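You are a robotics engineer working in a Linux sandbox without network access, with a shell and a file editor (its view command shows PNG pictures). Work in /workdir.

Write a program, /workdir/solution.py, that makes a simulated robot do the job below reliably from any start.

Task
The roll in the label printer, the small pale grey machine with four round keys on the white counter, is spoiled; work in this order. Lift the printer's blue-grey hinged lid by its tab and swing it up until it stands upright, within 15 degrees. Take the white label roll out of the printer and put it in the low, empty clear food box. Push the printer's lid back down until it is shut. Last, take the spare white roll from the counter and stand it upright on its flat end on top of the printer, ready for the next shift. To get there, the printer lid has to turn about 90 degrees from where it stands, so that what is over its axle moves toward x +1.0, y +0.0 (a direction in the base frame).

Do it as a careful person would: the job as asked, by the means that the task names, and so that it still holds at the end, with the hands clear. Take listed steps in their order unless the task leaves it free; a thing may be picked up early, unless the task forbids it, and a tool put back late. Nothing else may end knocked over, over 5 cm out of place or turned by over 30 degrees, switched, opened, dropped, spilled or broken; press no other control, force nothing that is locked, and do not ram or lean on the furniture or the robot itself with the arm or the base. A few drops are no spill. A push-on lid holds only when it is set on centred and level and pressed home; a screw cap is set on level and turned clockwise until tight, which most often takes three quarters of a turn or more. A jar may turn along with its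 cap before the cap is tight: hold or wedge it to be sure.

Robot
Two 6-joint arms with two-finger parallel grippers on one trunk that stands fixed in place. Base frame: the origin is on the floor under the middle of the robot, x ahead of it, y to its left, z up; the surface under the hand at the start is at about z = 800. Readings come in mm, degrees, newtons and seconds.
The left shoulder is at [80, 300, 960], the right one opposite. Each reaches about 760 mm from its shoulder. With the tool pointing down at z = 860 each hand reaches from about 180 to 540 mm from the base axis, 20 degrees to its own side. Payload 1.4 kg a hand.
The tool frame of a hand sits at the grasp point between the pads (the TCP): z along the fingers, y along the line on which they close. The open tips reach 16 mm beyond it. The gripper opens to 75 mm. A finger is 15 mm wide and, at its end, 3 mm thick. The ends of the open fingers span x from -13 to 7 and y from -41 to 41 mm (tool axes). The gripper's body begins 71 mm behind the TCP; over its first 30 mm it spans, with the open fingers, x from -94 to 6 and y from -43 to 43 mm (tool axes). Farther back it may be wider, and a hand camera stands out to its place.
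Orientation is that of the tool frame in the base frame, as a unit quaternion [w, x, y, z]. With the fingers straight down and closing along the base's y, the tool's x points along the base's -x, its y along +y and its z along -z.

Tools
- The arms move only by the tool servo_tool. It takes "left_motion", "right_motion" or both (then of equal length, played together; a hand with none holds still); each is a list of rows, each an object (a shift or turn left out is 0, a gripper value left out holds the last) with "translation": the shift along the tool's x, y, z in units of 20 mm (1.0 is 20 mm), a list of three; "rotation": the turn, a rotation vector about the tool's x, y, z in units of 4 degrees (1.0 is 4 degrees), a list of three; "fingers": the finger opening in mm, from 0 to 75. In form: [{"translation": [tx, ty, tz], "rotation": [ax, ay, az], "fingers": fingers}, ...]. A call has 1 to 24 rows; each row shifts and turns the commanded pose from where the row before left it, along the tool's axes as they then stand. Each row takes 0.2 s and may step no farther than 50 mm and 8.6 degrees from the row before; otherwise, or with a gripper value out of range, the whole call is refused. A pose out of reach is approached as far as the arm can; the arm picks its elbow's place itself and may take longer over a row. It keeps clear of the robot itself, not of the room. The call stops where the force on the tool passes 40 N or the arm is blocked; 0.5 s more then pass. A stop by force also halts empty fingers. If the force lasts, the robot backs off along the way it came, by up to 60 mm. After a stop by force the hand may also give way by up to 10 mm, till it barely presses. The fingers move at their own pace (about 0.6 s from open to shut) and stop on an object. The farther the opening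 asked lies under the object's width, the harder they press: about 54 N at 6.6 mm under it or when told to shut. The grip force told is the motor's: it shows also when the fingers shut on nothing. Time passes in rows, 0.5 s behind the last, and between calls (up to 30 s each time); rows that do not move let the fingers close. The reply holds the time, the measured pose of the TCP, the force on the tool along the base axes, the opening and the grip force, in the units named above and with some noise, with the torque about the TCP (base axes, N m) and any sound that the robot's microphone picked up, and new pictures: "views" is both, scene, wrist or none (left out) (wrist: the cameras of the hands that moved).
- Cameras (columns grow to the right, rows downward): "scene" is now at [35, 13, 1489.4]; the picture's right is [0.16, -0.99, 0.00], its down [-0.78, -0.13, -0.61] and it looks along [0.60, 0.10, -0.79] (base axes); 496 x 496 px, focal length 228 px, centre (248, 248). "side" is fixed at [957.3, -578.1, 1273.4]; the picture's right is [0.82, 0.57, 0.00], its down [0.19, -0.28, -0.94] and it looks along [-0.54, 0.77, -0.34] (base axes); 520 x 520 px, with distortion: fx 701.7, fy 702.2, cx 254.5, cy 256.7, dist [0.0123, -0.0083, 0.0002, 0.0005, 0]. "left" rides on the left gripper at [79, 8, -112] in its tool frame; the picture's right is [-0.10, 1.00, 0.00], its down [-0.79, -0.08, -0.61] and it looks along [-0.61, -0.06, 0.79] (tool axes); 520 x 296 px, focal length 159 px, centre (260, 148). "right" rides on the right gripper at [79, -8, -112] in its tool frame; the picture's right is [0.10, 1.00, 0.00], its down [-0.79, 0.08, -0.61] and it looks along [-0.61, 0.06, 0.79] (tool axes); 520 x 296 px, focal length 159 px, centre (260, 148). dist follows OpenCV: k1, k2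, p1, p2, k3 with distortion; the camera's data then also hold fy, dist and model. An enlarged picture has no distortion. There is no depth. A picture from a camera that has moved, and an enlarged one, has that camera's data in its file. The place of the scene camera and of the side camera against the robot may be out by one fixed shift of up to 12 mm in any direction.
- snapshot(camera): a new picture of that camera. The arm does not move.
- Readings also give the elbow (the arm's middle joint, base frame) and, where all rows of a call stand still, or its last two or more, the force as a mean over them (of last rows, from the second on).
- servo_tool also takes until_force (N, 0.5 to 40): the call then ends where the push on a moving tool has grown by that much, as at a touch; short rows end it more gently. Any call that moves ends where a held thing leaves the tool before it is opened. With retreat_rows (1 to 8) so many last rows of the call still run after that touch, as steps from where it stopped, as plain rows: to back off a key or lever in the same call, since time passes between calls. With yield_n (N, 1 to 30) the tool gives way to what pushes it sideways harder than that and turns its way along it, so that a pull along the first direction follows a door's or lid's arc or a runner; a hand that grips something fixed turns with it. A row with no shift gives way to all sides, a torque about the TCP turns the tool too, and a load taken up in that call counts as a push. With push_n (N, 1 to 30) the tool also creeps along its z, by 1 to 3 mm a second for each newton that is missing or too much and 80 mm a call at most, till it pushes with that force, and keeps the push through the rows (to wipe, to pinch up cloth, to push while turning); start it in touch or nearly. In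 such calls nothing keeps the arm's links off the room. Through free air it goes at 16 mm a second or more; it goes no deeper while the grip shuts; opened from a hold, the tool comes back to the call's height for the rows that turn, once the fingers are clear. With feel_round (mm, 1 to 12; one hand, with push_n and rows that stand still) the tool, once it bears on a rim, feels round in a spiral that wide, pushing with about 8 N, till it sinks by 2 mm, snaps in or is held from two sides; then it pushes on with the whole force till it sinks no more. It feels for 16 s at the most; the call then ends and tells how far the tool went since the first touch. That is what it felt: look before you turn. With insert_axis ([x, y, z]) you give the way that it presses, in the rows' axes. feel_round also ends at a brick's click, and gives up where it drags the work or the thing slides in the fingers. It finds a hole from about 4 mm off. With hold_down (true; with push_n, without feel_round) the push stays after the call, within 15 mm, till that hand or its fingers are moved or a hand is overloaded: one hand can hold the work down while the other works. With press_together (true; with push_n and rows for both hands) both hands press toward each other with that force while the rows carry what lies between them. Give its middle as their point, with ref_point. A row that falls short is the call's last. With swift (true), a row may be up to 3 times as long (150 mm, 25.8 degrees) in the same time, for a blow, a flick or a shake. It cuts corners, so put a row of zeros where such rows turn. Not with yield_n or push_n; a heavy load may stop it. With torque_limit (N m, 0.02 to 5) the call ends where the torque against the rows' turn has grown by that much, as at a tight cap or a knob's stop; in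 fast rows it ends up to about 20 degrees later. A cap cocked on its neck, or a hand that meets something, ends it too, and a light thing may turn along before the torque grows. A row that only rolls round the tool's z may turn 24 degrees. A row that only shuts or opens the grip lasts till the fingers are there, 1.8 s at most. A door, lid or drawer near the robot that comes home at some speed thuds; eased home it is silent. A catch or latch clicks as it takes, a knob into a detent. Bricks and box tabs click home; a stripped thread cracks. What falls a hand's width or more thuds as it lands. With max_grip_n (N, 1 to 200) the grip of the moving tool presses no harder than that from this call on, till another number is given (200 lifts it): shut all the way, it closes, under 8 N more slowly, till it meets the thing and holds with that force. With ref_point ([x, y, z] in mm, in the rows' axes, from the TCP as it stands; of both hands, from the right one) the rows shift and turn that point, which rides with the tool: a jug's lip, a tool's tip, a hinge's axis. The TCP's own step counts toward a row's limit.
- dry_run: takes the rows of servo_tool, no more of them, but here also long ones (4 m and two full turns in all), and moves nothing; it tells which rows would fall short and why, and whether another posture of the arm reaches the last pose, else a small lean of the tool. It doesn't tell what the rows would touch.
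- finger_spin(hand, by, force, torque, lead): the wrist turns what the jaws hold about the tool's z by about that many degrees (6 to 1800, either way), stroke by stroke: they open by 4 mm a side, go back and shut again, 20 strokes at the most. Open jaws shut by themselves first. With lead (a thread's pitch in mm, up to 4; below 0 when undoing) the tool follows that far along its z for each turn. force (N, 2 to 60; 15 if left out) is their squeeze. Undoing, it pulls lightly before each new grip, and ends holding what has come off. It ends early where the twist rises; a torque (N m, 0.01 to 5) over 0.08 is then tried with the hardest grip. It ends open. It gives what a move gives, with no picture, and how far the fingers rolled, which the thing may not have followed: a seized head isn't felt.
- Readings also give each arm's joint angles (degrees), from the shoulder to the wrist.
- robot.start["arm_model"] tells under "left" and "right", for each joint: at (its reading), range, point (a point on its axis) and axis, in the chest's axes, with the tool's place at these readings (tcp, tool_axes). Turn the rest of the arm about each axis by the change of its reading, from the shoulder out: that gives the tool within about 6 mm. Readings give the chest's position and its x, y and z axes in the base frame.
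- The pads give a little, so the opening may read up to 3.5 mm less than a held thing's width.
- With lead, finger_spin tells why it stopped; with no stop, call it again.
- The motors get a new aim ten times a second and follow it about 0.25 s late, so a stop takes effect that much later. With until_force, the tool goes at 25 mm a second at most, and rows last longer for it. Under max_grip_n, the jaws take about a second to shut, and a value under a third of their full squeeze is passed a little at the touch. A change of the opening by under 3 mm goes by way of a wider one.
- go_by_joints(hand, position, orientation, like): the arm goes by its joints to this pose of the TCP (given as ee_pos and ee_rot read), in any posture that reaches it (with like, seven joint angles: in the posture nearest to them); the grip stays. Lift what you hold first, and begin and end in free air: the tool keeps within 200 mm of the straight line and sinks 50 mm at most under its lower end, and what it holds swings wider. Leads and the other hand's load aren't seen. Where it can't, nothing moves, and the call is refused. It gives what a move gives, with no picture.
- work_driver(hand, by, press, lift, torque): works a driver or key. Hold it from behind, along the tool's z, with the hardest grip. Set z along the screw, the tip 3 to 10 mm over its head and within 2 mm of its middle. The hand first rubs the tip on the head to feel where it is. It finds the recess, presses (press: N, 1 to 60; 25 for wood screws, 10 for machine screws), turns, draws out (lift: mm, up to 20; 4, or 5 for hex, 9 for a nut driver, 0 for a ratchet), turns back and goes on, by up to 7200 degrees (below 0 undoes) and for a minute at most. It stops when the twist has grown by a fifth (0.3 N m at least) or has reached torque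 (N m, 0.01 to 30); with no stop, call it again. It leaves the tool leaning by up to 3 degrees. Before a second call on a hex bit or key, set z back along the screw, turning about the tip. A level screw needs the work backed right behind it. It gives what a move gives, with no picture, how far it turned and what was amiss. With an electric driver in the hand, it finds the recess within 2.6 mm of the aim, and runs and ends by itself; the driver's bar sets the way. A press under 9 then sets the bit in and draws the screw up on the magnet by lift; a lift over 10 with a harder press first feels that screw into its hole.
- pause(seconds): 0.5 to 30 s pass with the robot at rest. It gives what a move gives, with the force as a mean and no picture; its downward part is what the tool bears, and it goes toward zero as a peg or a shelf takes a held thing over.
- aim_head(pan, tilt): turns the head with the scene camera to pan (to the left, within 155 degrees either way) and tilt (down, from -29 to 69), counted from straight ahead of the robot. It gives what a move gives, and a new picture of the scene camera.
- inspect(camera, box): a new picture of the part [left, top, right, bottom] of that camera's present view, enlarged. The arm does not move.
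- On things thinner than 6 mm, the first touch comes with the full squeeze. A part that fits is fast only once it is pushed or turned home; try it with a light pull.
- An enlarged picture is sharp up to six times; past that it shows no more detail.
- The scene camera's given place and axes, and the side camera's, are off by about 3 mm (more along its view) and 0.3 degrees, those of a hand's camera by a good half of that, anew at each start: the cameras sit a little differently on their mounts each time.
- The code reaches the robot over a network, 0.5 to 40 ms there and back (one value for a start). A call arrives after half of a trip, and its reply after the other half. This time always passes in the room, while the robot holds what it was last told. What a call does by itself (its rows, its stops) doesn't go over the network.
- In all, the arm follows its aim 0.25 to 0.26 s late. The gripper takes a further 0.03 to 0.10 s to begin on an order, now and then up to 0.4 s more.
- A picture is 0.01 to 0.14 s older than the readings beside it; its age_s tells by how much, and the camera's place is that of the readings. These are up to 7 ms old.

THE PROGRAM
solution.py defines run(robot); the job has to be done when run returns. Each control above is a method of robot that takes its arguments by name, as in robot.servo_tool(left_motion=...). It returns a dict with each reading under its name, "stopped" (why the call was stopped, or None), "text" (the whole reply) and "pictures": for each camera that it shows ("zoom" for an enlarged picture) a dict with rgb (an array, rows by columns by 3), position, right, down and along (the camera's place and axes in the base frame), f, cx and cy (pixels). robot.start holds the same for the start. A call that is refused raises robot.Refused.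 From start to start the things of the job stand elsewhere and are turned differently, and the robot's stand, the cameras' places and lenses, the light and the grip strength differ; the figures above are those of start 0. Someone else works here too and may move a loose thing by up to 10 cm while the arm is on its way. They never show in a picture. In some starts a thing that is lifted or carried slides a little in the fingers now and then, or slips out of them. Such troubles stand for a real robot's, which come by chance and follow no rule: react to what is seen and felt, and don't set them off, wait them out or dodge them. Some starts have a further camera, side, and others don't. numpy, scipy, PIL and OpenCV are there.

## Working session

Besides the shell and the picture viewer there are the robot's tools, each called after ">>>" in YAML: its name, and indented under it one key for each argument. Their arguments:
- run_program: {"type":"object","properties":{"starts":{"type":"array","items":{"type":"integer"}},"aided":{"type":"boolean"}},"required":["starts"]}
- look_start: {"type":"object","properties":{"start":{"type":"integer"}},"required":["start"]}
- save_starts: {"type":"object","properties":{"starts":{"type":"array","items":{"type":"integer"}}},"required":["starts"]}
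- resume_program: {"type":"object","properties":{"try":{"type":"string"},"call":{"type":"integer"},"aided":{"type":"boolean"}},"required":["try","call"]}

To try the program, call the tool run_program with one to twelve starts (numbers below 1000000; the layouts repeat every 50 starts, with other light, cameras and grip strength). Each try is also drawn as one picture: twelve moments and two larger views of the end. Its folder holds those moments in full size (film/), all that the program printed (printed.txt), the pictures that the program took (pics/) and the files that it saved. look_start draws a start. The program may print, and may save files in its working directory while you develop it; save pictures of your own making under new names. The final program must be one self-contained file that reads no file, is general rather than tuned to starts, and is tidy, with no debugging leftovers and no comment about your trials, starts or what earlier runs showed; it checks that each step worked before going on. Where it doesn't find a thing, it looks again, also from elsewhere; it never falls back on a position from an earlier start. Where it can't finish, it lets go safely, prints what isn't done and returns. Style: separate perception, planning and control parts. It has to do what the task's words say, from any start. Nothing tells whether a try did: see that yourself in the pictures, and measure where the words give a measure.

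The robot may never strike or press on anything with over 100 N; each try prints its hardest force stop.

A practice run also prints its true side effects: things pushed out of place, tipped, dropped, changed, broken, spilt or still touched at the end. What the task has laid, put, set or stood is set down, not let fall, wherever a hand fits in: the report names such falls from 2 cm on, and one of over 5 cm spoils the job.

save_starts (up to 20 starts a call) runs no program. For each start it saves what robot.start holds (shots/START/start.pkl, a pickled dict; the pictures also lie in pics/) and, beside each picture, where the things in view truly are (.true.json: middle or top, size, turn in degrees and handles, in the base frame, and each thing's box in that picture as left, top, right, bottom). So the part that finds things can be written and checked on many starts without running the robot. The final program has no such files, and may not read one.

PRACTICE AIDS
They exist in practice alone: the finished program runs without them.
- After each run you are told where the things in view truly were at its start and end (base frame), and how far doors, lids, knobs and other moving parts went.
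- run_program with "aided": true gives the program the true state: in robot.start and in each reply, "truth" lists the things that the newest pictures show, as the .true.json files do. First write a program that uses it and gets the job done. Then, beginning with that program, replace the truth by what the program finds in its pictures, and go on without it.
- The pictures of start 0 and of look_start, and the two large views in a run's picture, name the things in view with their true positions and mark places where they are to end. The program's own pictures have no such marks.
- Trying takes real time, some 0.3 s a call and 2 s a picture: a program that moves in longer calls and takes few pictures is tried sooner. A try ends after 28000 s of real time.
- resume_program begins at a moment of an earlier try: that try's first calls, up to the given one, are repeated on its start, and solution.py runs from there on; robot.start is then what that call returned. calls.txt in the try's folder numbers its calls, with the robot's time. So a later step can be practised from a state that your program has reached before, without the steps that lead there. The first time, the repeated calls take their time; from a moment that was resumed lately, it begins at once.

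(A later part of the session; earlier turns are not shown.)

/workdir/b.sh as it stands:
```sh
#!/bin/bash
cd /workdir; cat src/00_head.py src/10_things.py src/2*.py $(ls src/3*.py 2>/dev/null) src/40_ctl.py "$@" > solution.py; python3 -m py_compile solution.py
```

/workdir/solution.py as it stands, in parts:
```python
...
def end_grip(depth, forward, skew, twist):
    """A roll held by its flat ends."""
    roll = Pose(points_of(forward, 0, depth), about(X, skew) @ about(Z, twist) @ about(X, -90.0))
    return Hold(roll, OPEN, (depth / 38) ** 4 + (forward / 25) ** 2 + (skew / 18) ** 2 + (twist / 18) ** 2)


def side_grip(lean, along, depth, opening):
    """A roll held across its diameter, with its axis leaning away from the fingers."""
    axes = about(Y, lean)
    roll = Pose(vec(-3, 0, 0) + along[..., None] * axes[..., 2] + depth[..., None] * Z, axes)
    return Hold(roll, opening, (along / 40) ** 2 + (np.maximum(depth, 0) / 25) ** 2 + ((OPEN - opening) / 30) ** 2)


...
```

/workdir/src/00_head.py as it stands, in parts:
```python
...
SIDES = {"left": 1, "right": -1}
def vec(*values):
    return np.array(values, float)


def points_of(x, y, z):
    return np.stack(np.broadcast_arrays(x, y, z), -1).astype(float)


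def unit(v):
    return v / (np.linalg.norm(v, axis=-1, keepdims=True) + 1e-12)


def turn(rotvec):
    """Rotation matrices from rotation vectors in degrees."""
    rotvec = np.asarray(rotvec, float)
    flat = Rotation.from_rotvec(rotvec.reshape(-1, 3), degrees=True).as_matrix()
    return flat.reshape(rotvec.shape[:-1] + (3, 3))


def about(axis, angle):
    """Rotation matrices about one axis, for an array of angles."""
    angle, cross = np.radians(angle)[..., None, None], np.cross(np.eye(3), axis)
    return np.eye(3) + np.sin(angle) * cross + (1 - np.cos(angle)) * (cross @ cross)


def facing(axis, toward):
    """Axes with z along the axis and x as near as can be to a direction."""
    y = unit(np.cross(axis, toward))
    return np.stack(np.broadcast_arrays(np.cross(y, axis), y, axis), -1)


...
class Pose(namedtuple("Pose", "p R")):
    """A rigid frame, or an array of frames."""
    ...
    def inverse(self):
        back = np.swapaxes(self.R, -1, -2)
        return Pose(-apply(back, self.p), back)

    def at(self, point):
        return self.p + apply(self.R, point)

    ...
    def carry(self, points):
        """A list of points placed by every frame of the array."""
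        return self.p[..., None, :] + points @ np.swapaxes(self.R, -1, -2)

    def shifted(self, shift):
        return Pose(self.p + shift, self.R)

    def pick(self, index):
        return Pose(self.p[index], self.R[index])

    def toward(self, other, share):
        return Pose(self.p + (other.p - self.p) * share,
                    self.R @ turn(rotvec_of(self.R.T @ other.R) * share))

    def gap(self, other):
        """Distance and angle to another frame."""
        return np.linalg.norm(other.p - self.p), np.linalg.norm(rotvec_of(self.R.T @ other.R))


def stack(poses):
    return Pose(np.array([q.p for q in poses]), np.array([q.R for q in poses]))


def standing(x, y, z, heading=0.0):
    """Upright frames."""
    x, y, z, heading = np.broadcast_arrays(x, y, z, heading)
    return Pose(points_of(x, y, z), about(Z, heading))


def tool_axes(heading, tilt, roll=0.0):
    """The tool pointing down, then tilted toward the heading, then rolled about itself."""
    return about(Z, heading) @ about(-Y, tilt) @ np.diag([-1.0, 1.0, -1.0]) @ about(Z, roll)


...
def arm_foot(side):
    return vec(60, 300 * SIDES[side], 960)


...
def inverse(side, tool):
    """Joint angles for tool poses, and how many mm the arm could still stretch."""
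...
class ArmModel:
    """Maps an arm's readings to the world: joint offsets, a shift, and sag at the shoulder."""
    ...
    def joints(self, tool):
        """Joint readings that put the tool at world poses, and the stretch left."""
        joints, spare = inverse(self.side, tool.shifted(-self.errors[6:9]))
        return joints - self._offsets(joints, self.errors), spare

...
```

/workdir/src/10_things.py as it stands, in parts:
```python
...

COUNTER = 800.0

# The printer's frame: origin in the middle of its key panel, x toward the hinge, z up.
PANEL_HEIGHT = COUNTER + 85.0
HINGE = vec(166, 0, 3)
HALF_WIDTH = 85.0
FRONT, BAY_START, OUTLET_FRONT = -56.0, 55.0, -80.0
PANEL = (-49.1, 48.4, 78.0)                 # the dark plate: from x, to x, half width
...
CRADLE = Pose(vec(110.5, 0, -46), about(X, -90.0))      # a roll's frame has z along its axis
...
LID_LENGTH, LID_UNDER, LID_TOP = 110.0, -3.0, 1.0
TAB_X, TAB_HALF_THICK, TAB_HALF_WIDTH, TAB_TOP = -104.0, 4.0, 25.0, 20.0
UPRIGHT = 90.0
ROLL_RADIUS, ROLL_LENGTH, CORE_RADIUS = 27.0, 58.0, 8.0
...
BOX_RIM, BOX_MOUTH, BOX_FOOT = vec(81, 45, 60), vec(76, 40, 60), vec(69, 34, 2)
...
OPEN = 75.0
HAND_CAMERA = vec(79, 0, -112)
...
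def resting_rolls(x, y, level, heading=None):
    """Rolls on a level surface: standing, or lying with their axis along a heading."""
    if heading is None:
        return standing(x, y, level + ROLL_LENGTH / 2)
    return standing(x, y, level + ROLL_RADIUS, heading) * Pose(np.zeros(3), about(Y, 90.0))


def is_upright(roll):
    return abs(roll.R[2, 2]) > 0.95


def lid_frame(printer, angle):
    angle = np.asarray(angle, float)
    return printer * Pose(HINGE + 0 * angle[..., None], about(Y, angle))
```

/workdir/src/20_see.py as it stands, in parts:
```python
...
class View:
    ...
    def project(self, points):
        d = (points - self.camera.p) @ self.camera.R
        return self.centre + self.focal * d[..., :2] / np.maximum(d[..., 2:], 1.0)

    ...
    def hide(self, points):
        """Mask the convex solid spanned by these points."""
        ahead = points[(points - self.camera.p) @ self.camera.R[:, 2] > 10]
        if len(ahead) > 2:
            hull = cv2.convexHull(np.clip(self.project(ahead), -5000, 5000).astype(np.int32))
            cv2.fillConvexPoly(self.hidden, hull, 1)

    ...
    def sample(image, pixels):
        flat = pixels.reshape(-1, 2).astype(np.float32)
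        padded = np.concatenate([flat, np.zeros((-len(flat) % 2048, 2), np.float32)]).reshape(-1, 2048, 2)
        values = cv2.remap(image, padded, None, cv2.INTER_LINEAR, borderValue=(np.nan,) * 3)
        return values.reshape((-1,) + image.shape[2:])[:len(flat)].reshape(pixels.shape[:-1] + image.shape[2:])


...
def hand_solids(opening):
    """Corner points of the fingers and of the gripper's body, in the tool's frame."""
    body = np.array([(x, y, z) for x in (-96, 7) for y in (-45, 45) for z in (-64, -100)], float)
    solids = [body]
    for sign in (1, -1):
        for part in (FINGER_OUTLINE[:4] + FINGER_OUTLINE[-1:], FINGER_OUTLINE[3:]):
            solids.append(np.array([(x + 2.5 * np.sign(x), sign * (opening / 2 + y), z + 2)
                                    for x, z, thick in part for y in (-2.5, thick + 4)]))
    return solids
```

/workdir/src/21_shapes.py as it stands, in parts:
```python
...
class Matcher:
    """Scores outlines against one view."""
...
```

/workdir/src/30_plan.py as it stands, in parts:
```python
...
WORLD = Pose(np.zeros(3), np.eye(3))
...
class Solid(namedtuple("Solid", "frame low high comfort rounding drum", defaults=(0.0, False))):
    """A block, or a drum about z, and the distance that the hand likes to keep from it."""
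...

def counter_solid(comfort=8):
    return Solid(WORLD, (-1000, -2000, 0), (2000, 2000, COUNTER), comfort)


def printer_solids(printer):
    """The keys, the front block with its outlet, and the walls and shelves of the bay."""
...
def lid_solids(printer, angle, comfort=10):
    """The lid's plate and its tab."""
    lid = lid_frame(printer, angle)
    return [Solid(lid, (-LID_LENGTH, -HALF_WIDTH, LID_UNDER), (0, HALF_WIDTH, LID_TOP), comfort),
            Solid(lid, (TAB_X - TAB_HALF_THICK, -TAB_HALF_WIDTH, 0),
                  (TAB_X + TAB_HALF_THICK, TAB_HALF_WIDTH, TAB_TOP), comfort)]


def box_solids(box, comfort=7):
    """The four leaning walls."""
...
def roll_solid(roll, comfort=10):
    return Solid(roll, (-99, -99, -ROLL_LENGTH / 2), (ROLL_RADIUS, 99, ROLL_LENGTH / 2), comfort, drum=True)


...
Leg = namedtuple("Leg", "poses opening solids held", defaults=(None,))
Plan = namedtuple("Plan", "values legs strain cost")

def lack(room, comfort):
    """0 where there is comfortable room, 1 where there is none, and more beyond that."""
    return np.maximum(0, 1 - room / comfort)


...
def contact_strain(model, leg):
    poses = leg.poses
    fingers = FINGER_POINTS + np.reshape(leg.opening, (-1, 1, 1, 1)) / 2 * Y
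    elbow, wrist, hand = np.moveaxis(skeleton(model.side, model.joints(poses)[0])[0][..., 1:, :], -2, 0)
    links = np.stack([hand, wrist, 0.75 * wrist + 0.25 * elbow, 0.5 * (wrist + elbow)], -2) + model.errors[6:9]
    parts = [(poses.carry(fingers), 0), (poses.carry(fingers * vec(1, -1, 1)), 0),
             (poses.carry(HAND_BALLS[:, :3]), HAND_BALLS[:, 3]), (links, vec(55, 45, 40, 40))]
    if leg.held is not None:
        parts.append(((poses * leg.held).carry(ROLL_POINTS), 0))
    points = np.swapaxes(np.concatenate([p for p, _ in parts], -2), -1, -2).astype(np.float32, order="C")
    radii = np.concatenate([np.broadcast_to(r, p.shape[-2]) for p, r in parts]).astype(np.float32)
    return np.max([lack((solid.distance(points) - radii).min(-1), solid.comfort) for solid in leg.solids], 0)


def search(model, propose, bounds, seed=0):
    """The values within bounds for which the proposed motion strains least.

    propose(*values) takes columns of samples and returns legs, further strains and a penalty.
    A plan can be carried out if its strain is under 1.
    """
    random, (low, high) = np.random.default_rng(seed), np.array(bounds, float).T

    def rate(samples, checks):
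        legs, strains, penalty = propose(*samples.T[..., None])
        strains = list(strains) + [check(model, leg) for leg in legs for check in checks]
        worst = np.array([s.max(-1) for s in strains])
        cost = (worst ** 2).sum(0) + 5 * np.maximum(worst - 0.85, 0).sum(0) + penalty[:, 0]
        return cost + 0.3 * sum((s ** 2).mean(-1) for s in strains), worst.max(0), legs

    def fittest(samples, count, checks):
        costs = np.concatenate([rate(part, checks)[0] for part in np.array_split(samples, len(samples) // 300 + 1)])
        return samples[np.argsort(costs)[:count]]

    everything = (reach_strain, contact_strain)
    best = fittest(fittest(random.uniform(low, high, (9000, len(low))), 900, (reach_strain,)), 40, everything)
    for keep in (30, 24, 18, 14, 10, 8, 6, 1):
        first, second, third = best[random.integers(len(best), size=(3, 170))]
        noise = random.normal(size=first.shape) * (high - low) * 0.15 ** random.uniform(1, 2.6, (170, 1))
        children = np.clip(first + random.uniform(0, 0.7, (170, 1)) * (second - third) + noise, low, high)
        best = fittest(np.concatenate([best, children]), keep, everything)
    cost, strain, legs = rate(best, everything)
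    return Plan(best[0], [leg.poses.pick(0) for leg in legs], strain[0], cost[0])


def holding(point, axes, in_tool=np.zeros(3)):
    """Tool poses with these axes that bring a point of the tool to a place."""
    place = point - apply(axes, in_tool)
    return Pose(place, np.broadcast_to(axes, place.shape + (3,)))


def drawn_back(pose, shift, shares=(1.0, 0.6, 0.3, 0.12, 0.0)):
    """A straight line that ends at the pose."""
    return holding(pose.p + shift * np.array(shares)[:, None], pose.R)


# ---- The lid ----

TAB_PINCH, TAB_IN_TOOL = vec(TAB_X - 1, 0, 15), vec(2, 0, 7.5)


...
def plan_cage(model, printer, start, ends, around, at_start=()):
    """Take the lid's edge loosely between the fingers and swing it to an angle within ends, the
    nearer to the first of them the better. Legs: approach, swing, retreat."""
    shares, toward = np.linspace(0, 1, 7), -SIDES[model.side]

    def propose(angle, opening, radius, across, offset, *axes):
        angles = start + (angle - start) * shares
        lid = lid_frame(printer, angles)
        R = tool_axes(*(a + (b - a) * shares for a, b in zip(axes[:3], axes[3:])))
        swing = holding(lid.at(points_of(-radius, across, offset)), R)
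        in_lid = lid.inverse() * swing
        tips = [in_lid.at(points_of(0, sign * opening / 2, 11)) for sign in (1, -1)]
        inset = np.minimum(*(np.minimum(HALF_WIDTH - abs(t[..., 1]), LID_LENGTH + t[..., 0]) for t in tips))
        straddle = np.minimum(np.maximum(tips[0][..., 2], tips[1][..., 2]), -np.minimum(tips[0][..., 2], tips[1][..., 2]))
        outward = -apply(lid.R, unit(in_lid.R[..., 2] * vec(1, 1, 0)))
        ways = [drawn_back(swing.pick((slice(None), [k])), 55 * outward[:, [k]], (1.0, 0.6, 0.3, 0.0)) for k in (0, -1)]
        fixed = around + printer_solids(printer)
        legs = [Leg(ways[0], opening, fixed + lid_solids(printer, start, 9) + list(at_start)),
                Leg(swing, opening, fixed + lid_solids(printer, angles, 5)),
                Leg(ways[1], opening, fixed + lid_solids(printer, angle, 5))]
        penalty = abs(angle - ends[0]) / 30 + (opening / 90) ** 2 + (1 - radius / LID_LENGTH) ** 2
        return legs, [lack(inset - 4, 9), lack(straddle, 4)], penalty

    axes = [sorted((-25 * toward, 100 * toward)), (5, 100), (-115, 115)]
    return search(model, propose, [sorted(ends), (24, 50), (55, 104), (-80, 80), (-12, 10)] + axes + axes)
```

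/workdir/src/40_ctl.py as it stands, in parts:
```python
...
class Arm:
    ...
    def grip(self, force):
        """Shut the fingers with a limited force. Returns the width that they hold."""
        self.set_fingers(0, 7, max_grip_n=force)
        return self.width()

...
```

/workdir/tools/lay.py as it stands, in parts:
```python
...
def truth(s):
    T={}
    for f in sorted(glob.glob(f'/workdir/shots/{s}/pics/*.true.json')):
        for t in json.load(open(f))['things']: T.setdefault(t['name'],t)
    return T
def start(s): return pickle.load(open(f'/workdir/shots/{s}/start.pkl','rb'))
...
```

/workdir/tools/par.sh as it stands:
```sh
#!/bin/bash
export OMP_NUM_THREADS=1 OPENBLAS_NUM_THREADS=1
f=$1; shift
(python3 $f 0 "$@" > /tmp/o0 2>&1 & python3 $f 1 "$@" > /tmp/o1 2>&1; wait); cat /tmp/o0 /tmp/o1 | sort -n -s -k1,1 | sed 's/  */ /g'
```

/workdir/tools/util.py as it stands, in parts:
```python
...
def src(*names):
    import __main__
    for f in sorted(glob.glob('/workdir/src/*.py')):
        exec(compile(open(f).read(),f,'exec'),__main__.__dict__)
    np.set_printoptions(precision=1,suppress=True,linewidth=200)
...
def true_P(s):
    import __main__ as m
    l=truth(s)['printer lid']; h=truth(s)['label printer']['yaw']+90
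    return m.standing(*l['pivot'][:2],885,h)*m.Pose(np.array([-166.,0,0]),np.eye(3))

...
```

```bash
cd /workdir; python3 - <<'E'
p='src/30_plan.py'; s=open(p).read()
a=s.index("def search(model"); b=s.index("def holding(")
s=s[:a]+'''def search(model, propose, bounds, guess=None):
    """The values within bounds for which the proposed motion strains least.

    propose(*values) takes columns of samples and returns legs, further strains and a penalty.
    A plan can be carried out if its strain is under 1.
    """
    random, (low, high) = np.random.default_rng(0), np.array(bounds, float).T
    everything = (reach_strain, contact_strain)

    def rate(samples, checks):
        legs, strains, penalty = propose(*samples.T[..., None])
        strains = list(strains) + [check(model, leg) for leg in legs for check in checks]
        worst = np.array([s.max(-1) for s in strains])
        cost = (worst ** 2 + 5 * np.maximum(worst - 0.85, 0)).sum(0) + 0.5 * sum((s ** 2).mean(-1) for s in strains)
        return cost + penalty[:, 0], worst.max(0), legs

    def fittest(samples, count, checks):
        costs = np.concatenate([rate(part, checks)[0] for part in np.array_split(samples, len(samples) // 300 + 1)])
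        return samples[np.argsort(costs)[:count]]

    best = np.array([low if guess is None else guess], float)
    if guess is None or rate(best, everything)[0][0] > 0.1:
        reachable = fittest(random.uniform(low, high, (1000 * len(low), len(low))), 70 * len(low), (reach_strain,))
        best = fittest(np.concatenate([best, reachable]), 40, everything)
        for keep in np.geomspace(30, 5, len(low) + 2).astype(int):
            first, second, third = best[random.integers(len(best), size=(3, 150))]
            noise = random.normal(size=first.shape) * (high - low) * 0.15 ** random.uniform(1, 2.6, (150, 1))
            children = np.clip(first + random.uniform(0, 0.7, (150, 1)) * (second - third) + noise, low, high)
            best = fittest(np.concatenate([best, children]), keep, everything)
    cost, strain, legs = rate(best[:1], everything)
    return Plan(model.side, best[0], [unstack(leg.poses.pick(0)) for leg in legs], strain[0], cost[0])


def cheapest(plans):
    return min(plans, key=lambda plan: plan.cost)


'''+s[b:]
s=s.replace('"values legs strain cost"','"side values legs strain cost"')
s=s.replace('''# ---- The lid ----
''','''# ---- Getting about ----

def parking_pose(side):
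    """Beside the counter's working area, out of the scene camera's way."""
    return Pose(vec(240, 450 * SIDES[side], 1010), tool_axes(40.0 * SIDES[side], 10.0))


def plan_transit(model, start, goal, opening, around, held=None):
    """A path by the joints, bowed as much as it takes. The second leg is the path."""
    first, last = model.joints(stack([start, goal]))[0]
    shares = np.linspace(0, 1, 6 + int(max(abs(last - first).max() / 7, start.gap(goal)[0] / 30)))
    wary = [solid._replace(comfort=max(solid.comfort, 22)) for solid in around]

    def propose(bulge, *detour):
        hump = np.abs(np.sin(math.pi * shares)) ** bulge
        path = model.pose(first + (last - first) * shares[:, None] + hump[..., None] * np.stack(detour, -1))
        sagged = path.shifted(-min(25, start.gap(goal)[0] / 8) * hump[..., None] * Z)
        legs = [Leg(sagged.pick((slice(None), slice(1, -1))), opening, wary, held), Leg(path, opening, [])]
        return legs, [], sum((d / 110) ** 2 for d in detour)

    return search(model, propose, [(0.5, 1.5), (-20, 20), (-40, 15)] + [(-35, 35)] * 4, guess=(1, 0, 0, 0, 0, 0, 0))


def plan_look(model, target, axes, around):
    """A pose with nearly these axes from which the hand camera looks down on a target."""
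    wary = [solid._replace(comfort=45) for solid in around]

    def propose(x, y, z, *twist):
        pose = holding(target, turn(np.stack(twist, -1)) @ axes, points_of(x, y, z))
        steepness = unit(pose.at(HAND_CAMERA) - target)[..., 2]
        penalty = ((x - 10) / 70) ** 2 + (y / 60) ** 2 + ((z - 115) / 120) ** 2 + sum((t / 90) ** 2 for t in twist)
        return [Leg(pose, OPEN, wary)], [lack(steepness - 0.3, 0.4)], penalty

    return search(model, propose, [(-20, 45), (-50, 50), (70, 220)] + [(-50, 50)] * 3)


# ---- The lid ----
''')
s=s.replace('''    return np.max([lack((solid.distance(points) - radii).min(-1), solid.comfort) for solid in leg.solids], 0)''','''    return np.max([lack((solid.distance(points) - radii).min(-1), solid.comfort) for solid in leg.solids], 0)''')
s=s.replace('''    poses = leg.poses
    fingers =''','''    poses = leg.poses
    if not leg.solids:
        return np.zeros(poses.p.shape[:-1])
    fingers =''')
s=s.replace('''def counter_solid(comfort=8):
    return Solid(WORLD, (-1000, -2000, 0), (2000, 2000, COUNTER), comfort)
''','''class Clutter(namedtuple("Clutter", "chart comfort")):
    """Unknown things on the counter. They may be flat, so they deter the hand but never bar it."""

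    def distance(self, points):
        x, y, z = np.moveaxis(points, -2, 0)
        return np.maximum(np.maximum(self.chart.to_clutter(x, y), z - COUNTER - CLUTTER_HEIGHT), 0) + 0.45 * self.comfort


ROOM = [Solid(WORLD, (-1000, -2000, 0), (2000, 2000, COUNTER), 10),
        Solid(WORLD, (-200, -420, 0), (150, 420, 950), 30),         # the robot's shoulders
        Solid(WORLD, (-200, -80, 0), (120, 80, 1700), 30)]          # and its neck
''')
s=s.replace('''    return search(model, propose, [sorted(ends), (24, 50), (55, 104), (-80, 80), (-12, 10)] + axes + axes)

''','''    return search(model, propose, [sorted(ends), (24, 50), (55, 104), (-80, 80), (-12, 10)] + axes + axes)


def plan_press(model, printer, around):
    """The shut fingertips come down on the lid beside its tab. The leg ends just above it."""
    def propose(x, y, heading, tilt):
        point = lid_frame(printer, 0.0).at(points_of(x, y, LID_TOP + PRESS_GAP))
        pose = holding(point, tool_axes(heading, tilt), vec(6.5, 0, 14))
        solids = around + printer_solids(printer) + lid_solids(printer, 0.0, 12)[1:]
        penalty = ((x + 96) / 40) ** 2 + ((abs(y) - 52) / 50) ** 2 + ((tilt - 25) / 90) ** 2
        return [Leg(drawn_back(pose, 50 * Z), 0.0, solids)], [], penalty

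    return search(model, propose, [(-100, -70), (-72, 72), (-90, 90), (10, 62)])

''')
s=s.replace("TAB_PINCH, TAB_IN_TOOL = vec(TAB_X - 1, 0, 15), vec(2, 0, 7.5)","TAB_PINCH, TAB_IN_TOOL = vec(TAB_X - 1, 0, 15), vec(2, 0, 7.5)\nPRESS_GAP = 5.0")
open(p,'w').write(s)
p='src/00_head.py'; s=open(p).read()
s=s.replace('''def standing(''','''def unstack(poses):
    return [Pose(p, R) for p, R in zip(*poses)]


def standing(''')
open(p,'w').write(s)
p='src/10_things.py'; s=open(p).read()
s=s.replace("COUNTER = 800.0\n","COUNTER = 800.0\nCLUTTER_HEIGHT = 80.0\n")
s=s.replace("HALF_WIDTH = 85.0\n","PRINTER_MIDDLE = vec(43, 0, 0)\nHALF_WIDTH = 85.0\n")
s=s.replace('''def is_upright(''','''def block_corners(low, high):
    return np.array([(x, y, z) for x in (low[0], high[0]) for y in (low[1], high[1]) for z in (low[2], high[2])], float)


def is_upright(''')
open(p,'w').write(s)
p='src/20_see.py'; s=open(p).read()
s=s.replace('''    body = np.array([(x, y, z) for x in (-96, 7) for y in (-45, 45) for z in (-64, -100)], float)
    solids = [body]
''','''    solids = [block_corners((-96, -45, -100), (7, 45, -64))]
''')
open(p,'w').write(s)
p='src/21_shapes.py'; s=open(p).read()
s+='''class Chart:
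    """Where the counter is bare, as the scene camera sees it."""

    CELL, ORIGIN = 4.0, vec(200, -640)

    def __init__(self, view, known):
        """Known things are lists of corner points; they are not clutter, but leave no room either."""
        self.x, self.y = np.meshgrid(self.ORIGIN[0] + self.CELL * np.arange(170), self.ORIGIN[1] + self.CELL * np.arange(320))
        pixels = view.project(points_of(self.x, self.y, COUNTER))
        bare = view.sample(Matcher(view, 0.4).unlike_paper, pixels) < 0.6
        for corners in known:
            view.hide(corners)
        covered = view.sample(view.hidden.astype(np.float32), pixels) > 0
        _, labels, stats, _ = cv2.connectedComponentsWithStats(cv2.erode(np.uint8(bare | covered), np.ones((5, 5))))
        largest = np.uint8(labels == 1 + np.argmax(stats[1:, cv2.CC_STAT_AREA]))
        counter = cv2.fillConvexPoly(np.zeros_like(largest), cv2.convexHull(cv2.findNonZero(largest)), 1) > 0
        self.clear = self.CELL * cv2.distanceTransform(np.uint8(bare | covered | ~counter), cv2.DIST_L2, 5)
        self.room = self.CELL * cv2.distanceTransform(np.uint8(bare & counter & ~covered), cv2.DIST_L2, 5)

    def to_clutter(self, x, y):
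        row, column = ((v - origin) / self.CELL + 0.5 for v, origin in zip((y, x), self.ORIGIN[::-1]))
        rows, columns = self.clear.shape
        return self.clear[np.clip(row, 0, rows - 1).astype(int), np.clip(column, 0, columns - 1).astype(int)]


'''
open(p,'w').write(s)
E
cat > src/31_rolls.py <<'E'
# ---- The rolls ----

# The roll's frame in the tool, its width there, the opening to approach with, and how poor the hold is.
Hold = namedtuple("Hold", "roll width opening poorness")
# A place for a roll: a frame on the surface, how far off it the roll may be, and whether it is to stand.
Spot = namedtuple("Spot", "frame slack upright")


def end_grip(depth, forward, skew, twist):
    """A roll held by its flat ends."""
    roll = Pose(points_of(forward, 0, depth), about(X, skew) @ about(Z, twist) @ facing(Y, Z))
    poorness = (depth / 38) ** 4 + (forward / 25) ** 2 + (skew / 18) ** 2 + (twist / 18) ** 2
    return Hold(roll, ROLL_LENGTH, OPEN, poorness)


def side_grip(lean, along):
    """A roll held across its diameter, with its axis leaning away from the fingers."""
    axis = about(Y, lean)[..., 2]
    roll = Pose(vec(-3, 0, 0) + along[..., None] * axis, facing(axis, Z))
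    return Hold(roll, 2 * ROLL_RADIUS, OPEN, ((along - 6 * axis[..., 2]) / 30) ** 2 + (axis[..., 2] / 2.5) ** 2)


GRIP_BOUNDS = {end_grip: [(2, 29), (-8, 8), (-12, 12), (-12, 12)], side_grip: [(10, 170), (-16, 16)]}
WAY_BOUNDS = [(-1, 1), (-120, 120), (0, 1.5)]


def way_to(side, roll, hold, length, flip, spin, slant):
    """A straight way down to the pose in which the tool has this hold of the roll."""
    outward = unit((roll.p - arm_foot(side)) * vec(1, 1, 0))
    axis = roll.R[..., 2] * np.where(flip > 0, 1, -1)[..., None]
    tool = Pose(roll.p, facing(axis, outward - Z) @ about(Z, spin)) * hold.roll.inverse()
    return drawn_back(tool, length * unit(Z - slant[..., None] * tool.R[..., 2]))


def pick_leg(side, roll, hold, around, *way):
    return Leg(way_to(side, roll, hold, 70, *way), hold.opening, around + [roll_solid(roll, 7)])


def place_bounds(spot):
    return [(-spot.slack[0], spot.slack[0]), (-spot.slack[1], spot.slack[1]), (-90, 90)] + WAY_BOUNDS


def place_legs(side, spot, hold, around, x, y, heading, *way):
    """The way down with the roll, the same way up with open fingers, and a penalty."""
    roll = spot.frame * resting_rolls(x, y, 0, None if spot.upright else heading)
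    down = way_to(side, roll, hold, 55 if spot.upright else 85, *way)
    legs = [Leg(down.shifted(10 * Z), hold.width, around, hold.roll), Leg(down, hold.width + 14, around)]
    return legs, 0.3 * ((x / spot.slack[0]) ** 2 + (y / spot.slack[1]) ** 2)


def plan_pick(model, roll, grip, around, spot=None):
    """A hold of the roll with which it can also be set down at the spot. Returns the plan and the hold."""
    count = len(GRIP_BOUNDS[grip])

    def propose(*values):
        hold = grip(*values[:count])
        legs, penalty = place_legs(model.side, spot, hold, around, *values[count + 3:]) if spot else ([], 0)
        return [pick_leg(model.side, roll, hold, around, *values[count:count + 3])] + legs, [], hold.poorness + penalty

    plan = search(model, propose, GRIP_BOUNDS[grip] + WAY_BOUNDS + (place_bounds(spot) if spot else []))
    return plan, grip(*plan.values[:count])


def plan_place(model, spot, hold, around):
    """The last leg is the way down."""
    def propose(*values):
        legs, penalty = place_legs(model.side, spot, hold, around, *values)
        return legs, [], penalty

    return search(model, propose, place_bounds(spot))


def spot_in_box(box):
    return Spot(box.shifted(BOX_FOOT[2] * Z), (40, 10), False)


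def spot_on_lid(printer):
    behind_tab = TAB_X + TAB_HALF_THICK + ROLL_RADIUS + 14
    return Spot(lid_frame(printer, 0.0) * standing(behind_tab, 0, LID_TOP), (8, 40), True)


def spot_on_counter(chart, sides):
    """A bare place on the counter that is near to all of these arms."""
    far = np.max([np.hypot(chart.x - arm_foot(side)[0], chart.y - arm_foot(side)[1]) for side in sides], 0)
    best = np.argmin(np.maximum(far, 430) + 8 * np.maximum(65 - chart.room, 0) - 0.3 * chart.room)
    return Spot(standing(chart.x.flat[best], chart.y.flat[best], COUNTER), (8, 8), False)


# ---- Sliding the printer, where its bay is out of reach ----

FOOTPRINT = np.array([(x, y, -45) for x in np.linspace(OUTLET_FRONT + 15, HINGE[0], 8)
                      for y in np.linspace(-HALF_WIDTH, HALF_WIDTH, 6)])


def slid(printer, distance, heading, turned):
    middle = printer.at(PRINTER_MIDDLE) + distance[..., None] * about(Z, heading)[..., 0]
    return holding(middle, printer.R @ about(Z, turned), PRINTER_MIDDLE)


def plan_slide(model, printer, neighbours):
    """The least slide of the printer that lets this arm take the roll. The first values are for slid."""
    def propose(distance, heading, turned, *values):
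        moved, hold = slid(printer, distance, heading, turned), end_grip(*values[:4])
        around = ROOM + printer_solids(moved) + lid_solids(moved, UPRIGHT)
        footprint = np.swapaxes(moved.carry(FOOTPRINT), -1, -2)
        crowding = [lack(solid.distance(footprint).min(-1), 20) for solid in neighbours]
        leg = pick_leg(model.side, moved * CRADLE, hold, around, *values[4:])
        return [leg], crowding, hold.poorness + (distance / 90) ** 2 + (turned / 25) ** 2

    return search(model, propose, [(0, 70), (100, 260), (-15, 15)] + GRIP_BOUNDS[end_grip] + WAY_BOUNDS)


def plan_drag(model, printer, goal, around):
    """Pinch the tab of the shut lid and take the printer along. Legs: approach, drag."""
    stations = stack([printer.toward(goal, share) for share in np.linspace(0, 1, 4)])

    def propose(tilt):
        drag = holding(stations.at(HINGE + TAB_PINCH), stations.R @ tool_axes(0.0, tilt), TAB_IN_TOOL)
        first = drag.pick((slice(None), [0]))
        approach = drawn_back(first, -45 * first.R[..., 2], (1.0, 0.5, 0.2))
        legs = [Leg(approach, OPEN, around + printer_solids(printer) + lid_solids(printer, 0.0, 5)),
                Leg(drag, 2 * TAB_HALF_WIDTH, around + printer_solids(stations))]
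        return legs, [], ((tilt - 30) / 80) ** 2

    return search(model, propose, [(5, 58)])


E
cat > /tmp/t3.py <<'E'
exec(open('/workdir/tools/util.py').read()); src()
import time
for s in range(int(sys.argv[1]),50,2):
    P=true_P(s); out=[]; M={k:ArmModel(k) for k in SIDES}; T=truth(s); t=time.time()
    B=standing(*T['sample box']['centre'][:2],800,T['sample box']['yaw']); S=resting_rolls(*T['label roll']['centre'][:2],800)
    A=ROOM+printer_solids(P)+box_solids(B)
    p,h=plan_pick(M['left'],P*CRADLE,end_grip,A+lid_solids(P,90.)+[roll_solid(S)])
    q=plan_place(M['left'],spot_in_box(B),h,A+lid_solids(P,90.))
    out.append('bay %.2f box %.2f %s'%(p.strain,q.strain,np.round(q.values[:3]).astype(int)))
    p,h=plan_pick(M['right'],S,side_grip,A+lid_solids(P,0.),spot_on_lid(P)); out.append('spare %.2f %s'%(p.strain,np.round(p.values[[0,1,3,5,6,9]]).astype(int)))
    p=cheapest(plan_press(M[k],P,ROOM) for k in M); out.append('press %s %.2f'%(p.side[0],p.strain))
    print(s,' | '.join(out),'%.0fs'%(time.time()-t),flush=True)
E
tools/par.sh /tmp/t3.py
```

```text
0 bay 0.05 box 0.00 [0 0 0] | spare 0.00 [ 56 4 -30 0 -1 1] | press l 0.00 5s
1 bay 1.06 box 0.00 [0 0 3] | spare 0.00 [ 56 4 63 0 0 -49] | press r 0.00 5s
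2 bay 0.26 box 0.00 [0 0 5] | spare 0.01 [ 56 3 -37 0 0 15] | press l 0.00 5s
3 bay 0.01 box 0.00 [ 0 0 -7] | spare 0.00 [ 56 4 14 0 0 -22] | press l 0.00 5s
4 bay 0.00 box 0.00 [0 0 1] | spare 0.00 [56 4 -4 0 0 19] | press r 0.00 5s
5 bay 0.12 box 0.00 [0 0 0] | spare 0.00 [56 4 34 0 0 3] | press l 0.00 5s
6 bay 1.91 box 0.00 [ 0 0 -3] | spare 0.01 [ 56 4 -11 0 -2 15] | press r 0.02 5s
7 bay 1.78 box 0.00 [0 0 1] | spare 0.01 [ 56 4 -23 0 -1 4] | press l 0.00 5s
8 bay 0.05 box 0.00 [ 0 0 -5] | spare 0.00 [56 3 13 0 2 -9] | press l 0.00 5s
9 bay 0.12 box 0.00 [ 0 0 -1] | spare 0.00 [56 4 16 0 0 1] | press l 0.00 5s
10 bay 3.15 box 0.00 [ 0 0 -3] | spare 0.00 [56 3 -9 0 -1 19] | press r 0.00 5s
11 bay 0.09 box 0.00 [0 0 7] | spare 0.00 [ 56 4 -16 0 0 28] | press l 0.01 5s
12 bay 0.11 box 0.00 [0 0 1] | spare 0.00 [ 56 4 -72 0 0 2] | press r 0.00 5s
13 bay 2.59 box 0.13 [13 -1 -8] | spare 0.12 [ 58 10 33 0 -24 0] | press r 0.00 5s
14 bay 0.13 box 0.00 [ 0 0 -1] | spare 0.01 [56 4 12 0 -2 12] | press l 0.00 6s
15 bay 0.74 box 0.00 [0 0 7] | spare 0.00 [56 4 -3 0 0 -5] | press r 0.00 6s
16 bay 0.07 box 0.00 [0 0 4] | spare 0.02 [56 4 8 0 0 28] | press r 0.00 6s
17 bay 2.78 box 0.00 [0 0 0] | spare 0.00 [ 56 4 -39 0 -1 -22] | press r 0.00 6s
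18 bay 0.06 box 0.00 [ 0 0 -3] | spare 0.00 [ 56 4 -48 0 1 33] | press l 0.00 5s
19 bay 0.24 box 0.00 [0 0 4] | spare 0.01 [56 4 26 0 -1 27] | press r 0.00 5s
20 bay 0.02 box 0.00 [ 0 0 -1] | spare 0.00 [56 3 8 0 1 27] | press l 0.00 5s
21 bay 0.08 box 0.00 [0 0 2] | spare 0.01 [ 56 3 -56 0 1 -7] | press l 0.00 5s
22 bay 0.07 box 0.00 [ 0 0 -7] | spare 0.15 [ 60 13 -65 -2 -4 1] | press l 0.00 5s
23 bay 0.03 box 0.00 [0 0 3] | spare 0.00 [ 56 4 -56 0 0 23] | press r 0.00 6s
24 bay 0.13 box 0.00 [0 0 1] | spare 0.00 [ 56 4 -38 0 0 4] | press l 0.00 5s
25 bay 0.07 box 0.00 [ 0 0 -1] | spare 0.01 [56 3 -4 0 0 21] | press l 0.00 5s
26 bay 0.08 box 0.00 [0 0 2] | spare 0.01 [ 56 4 -69 0 -1 1] | press l 0.00 5s
27 bay 0.12 box 0.00 [ 0 0 -3] | spare 0.02 [ 56 4 -47 0 1 -4] | press l 0.00 5s
28 bay 0.08 box 0.25 [17 0 12] | spare 0.21 [ 60 13 17 0 -23 -2] | press l 0.00 5s
29 bay 0.03 box 0.00 [ 0 0 -7] | spare 0.00 [ 56 4 -41 0 1 35] | press l 0.00 5s
30 bay 0.15 box 0.00 [ 0 0 -5] | spare 0.00 [ 56 4 23 0 0 -34] | press l 0.00 4s
31 bay 0.06 box 0.06 [-6 -1 5] | spare 0.01 [56 4 44 0 -1 16] | press r 0.00 4s
32 bay 1.12 box 0.00 [ 0 0 -2] | spare 0.01 [ 56 4 -21 0 0 12] | press l 0.00 4s
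33 bay 2.65 box 0.00 [ 0 0 -5] | spare 0.00 [ 56 4 -38 0 0 -11] | press r 0.01 5s
34 bay 0.07 box 0.00 [ 0 0 -3] | spare 0.00 [56 4 40 0 0 6] | press l 0.00 5s
35 bay 0.04 box 0.00 [0 0 4] | spare 0.00 [ 56 4 -40 0 -1 -5] | press r 0.00 5s
36 bay 1.52 box 0.00 [ 0 0 -2] | spare 0.00 [ 56 4 -52 0 0 -11] | press r 0.00 5s
37 bay 0.04 box 0.00 [ 0 0 -1] | spare 0.02 [ 56 4 -63 0 -1 -2] | press l 0.00 5s
38 bay 0.06 box 0.00 [ 0 0 -1] | spare 0.00 [56 4 34 0 0 2] | press r 0.00 5s
39 bay 0.06 box 0.00 [ 0 0 -5] | spare 0.00 [ 56 4 -5 0 0 -19] | press l 0.00 5s
40 bay 0.05 box 0.00 [ 0 0 -2] | spare 0.00 [ 56 4 -13 0 0 15] | press r 0.00 5s
41 bay 0.05 box 0.00 [0 0 1] | spare 0.00 [ 56 4 -58 0 1 19] | press r 0.00 5s
42 bay 0.03 box 0.00 [0 0 3] | spare 0.02 [56 4 50 0 1 47] | press r 0.00 5s
43 bay 0.30 box 0.00 [0 0 6] | spare 0.00 [ 56 4 -81 0 0 -32] | press l 0.01 5s
44 bay 0.00 box 0.05 [-13 0 7] | spare 0.00 [ 56 4 -71 0 1 67] | press r 0.00 5s
45 bay 0.08 box 0.08 [-19 0 -9] | spare 0.01 [56 4 43 0 -1 4] | press l 0.00 5s
46 bay 0.00 box 0.00 [ 0 0 -1] | spare 0.01 [56 4 67 0 2 2] | press r 0.00 5s
47 bay 2.03 box 0.00 [0 0 8] | spare 0.03 [ 57 6 -23 0 -10 0] | press l 0.00 5s
48 bay 0.09 box 0.00 [0 0 4] | spare 0.00 [ 56 4 -30 0 0 -6] | press l 0.00 5s
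49 bay 0.09 box 0.00 [0 0 1] | spare 0.00 [ 56 4 -71 0 0 -45] | press r 0.00 6s
```

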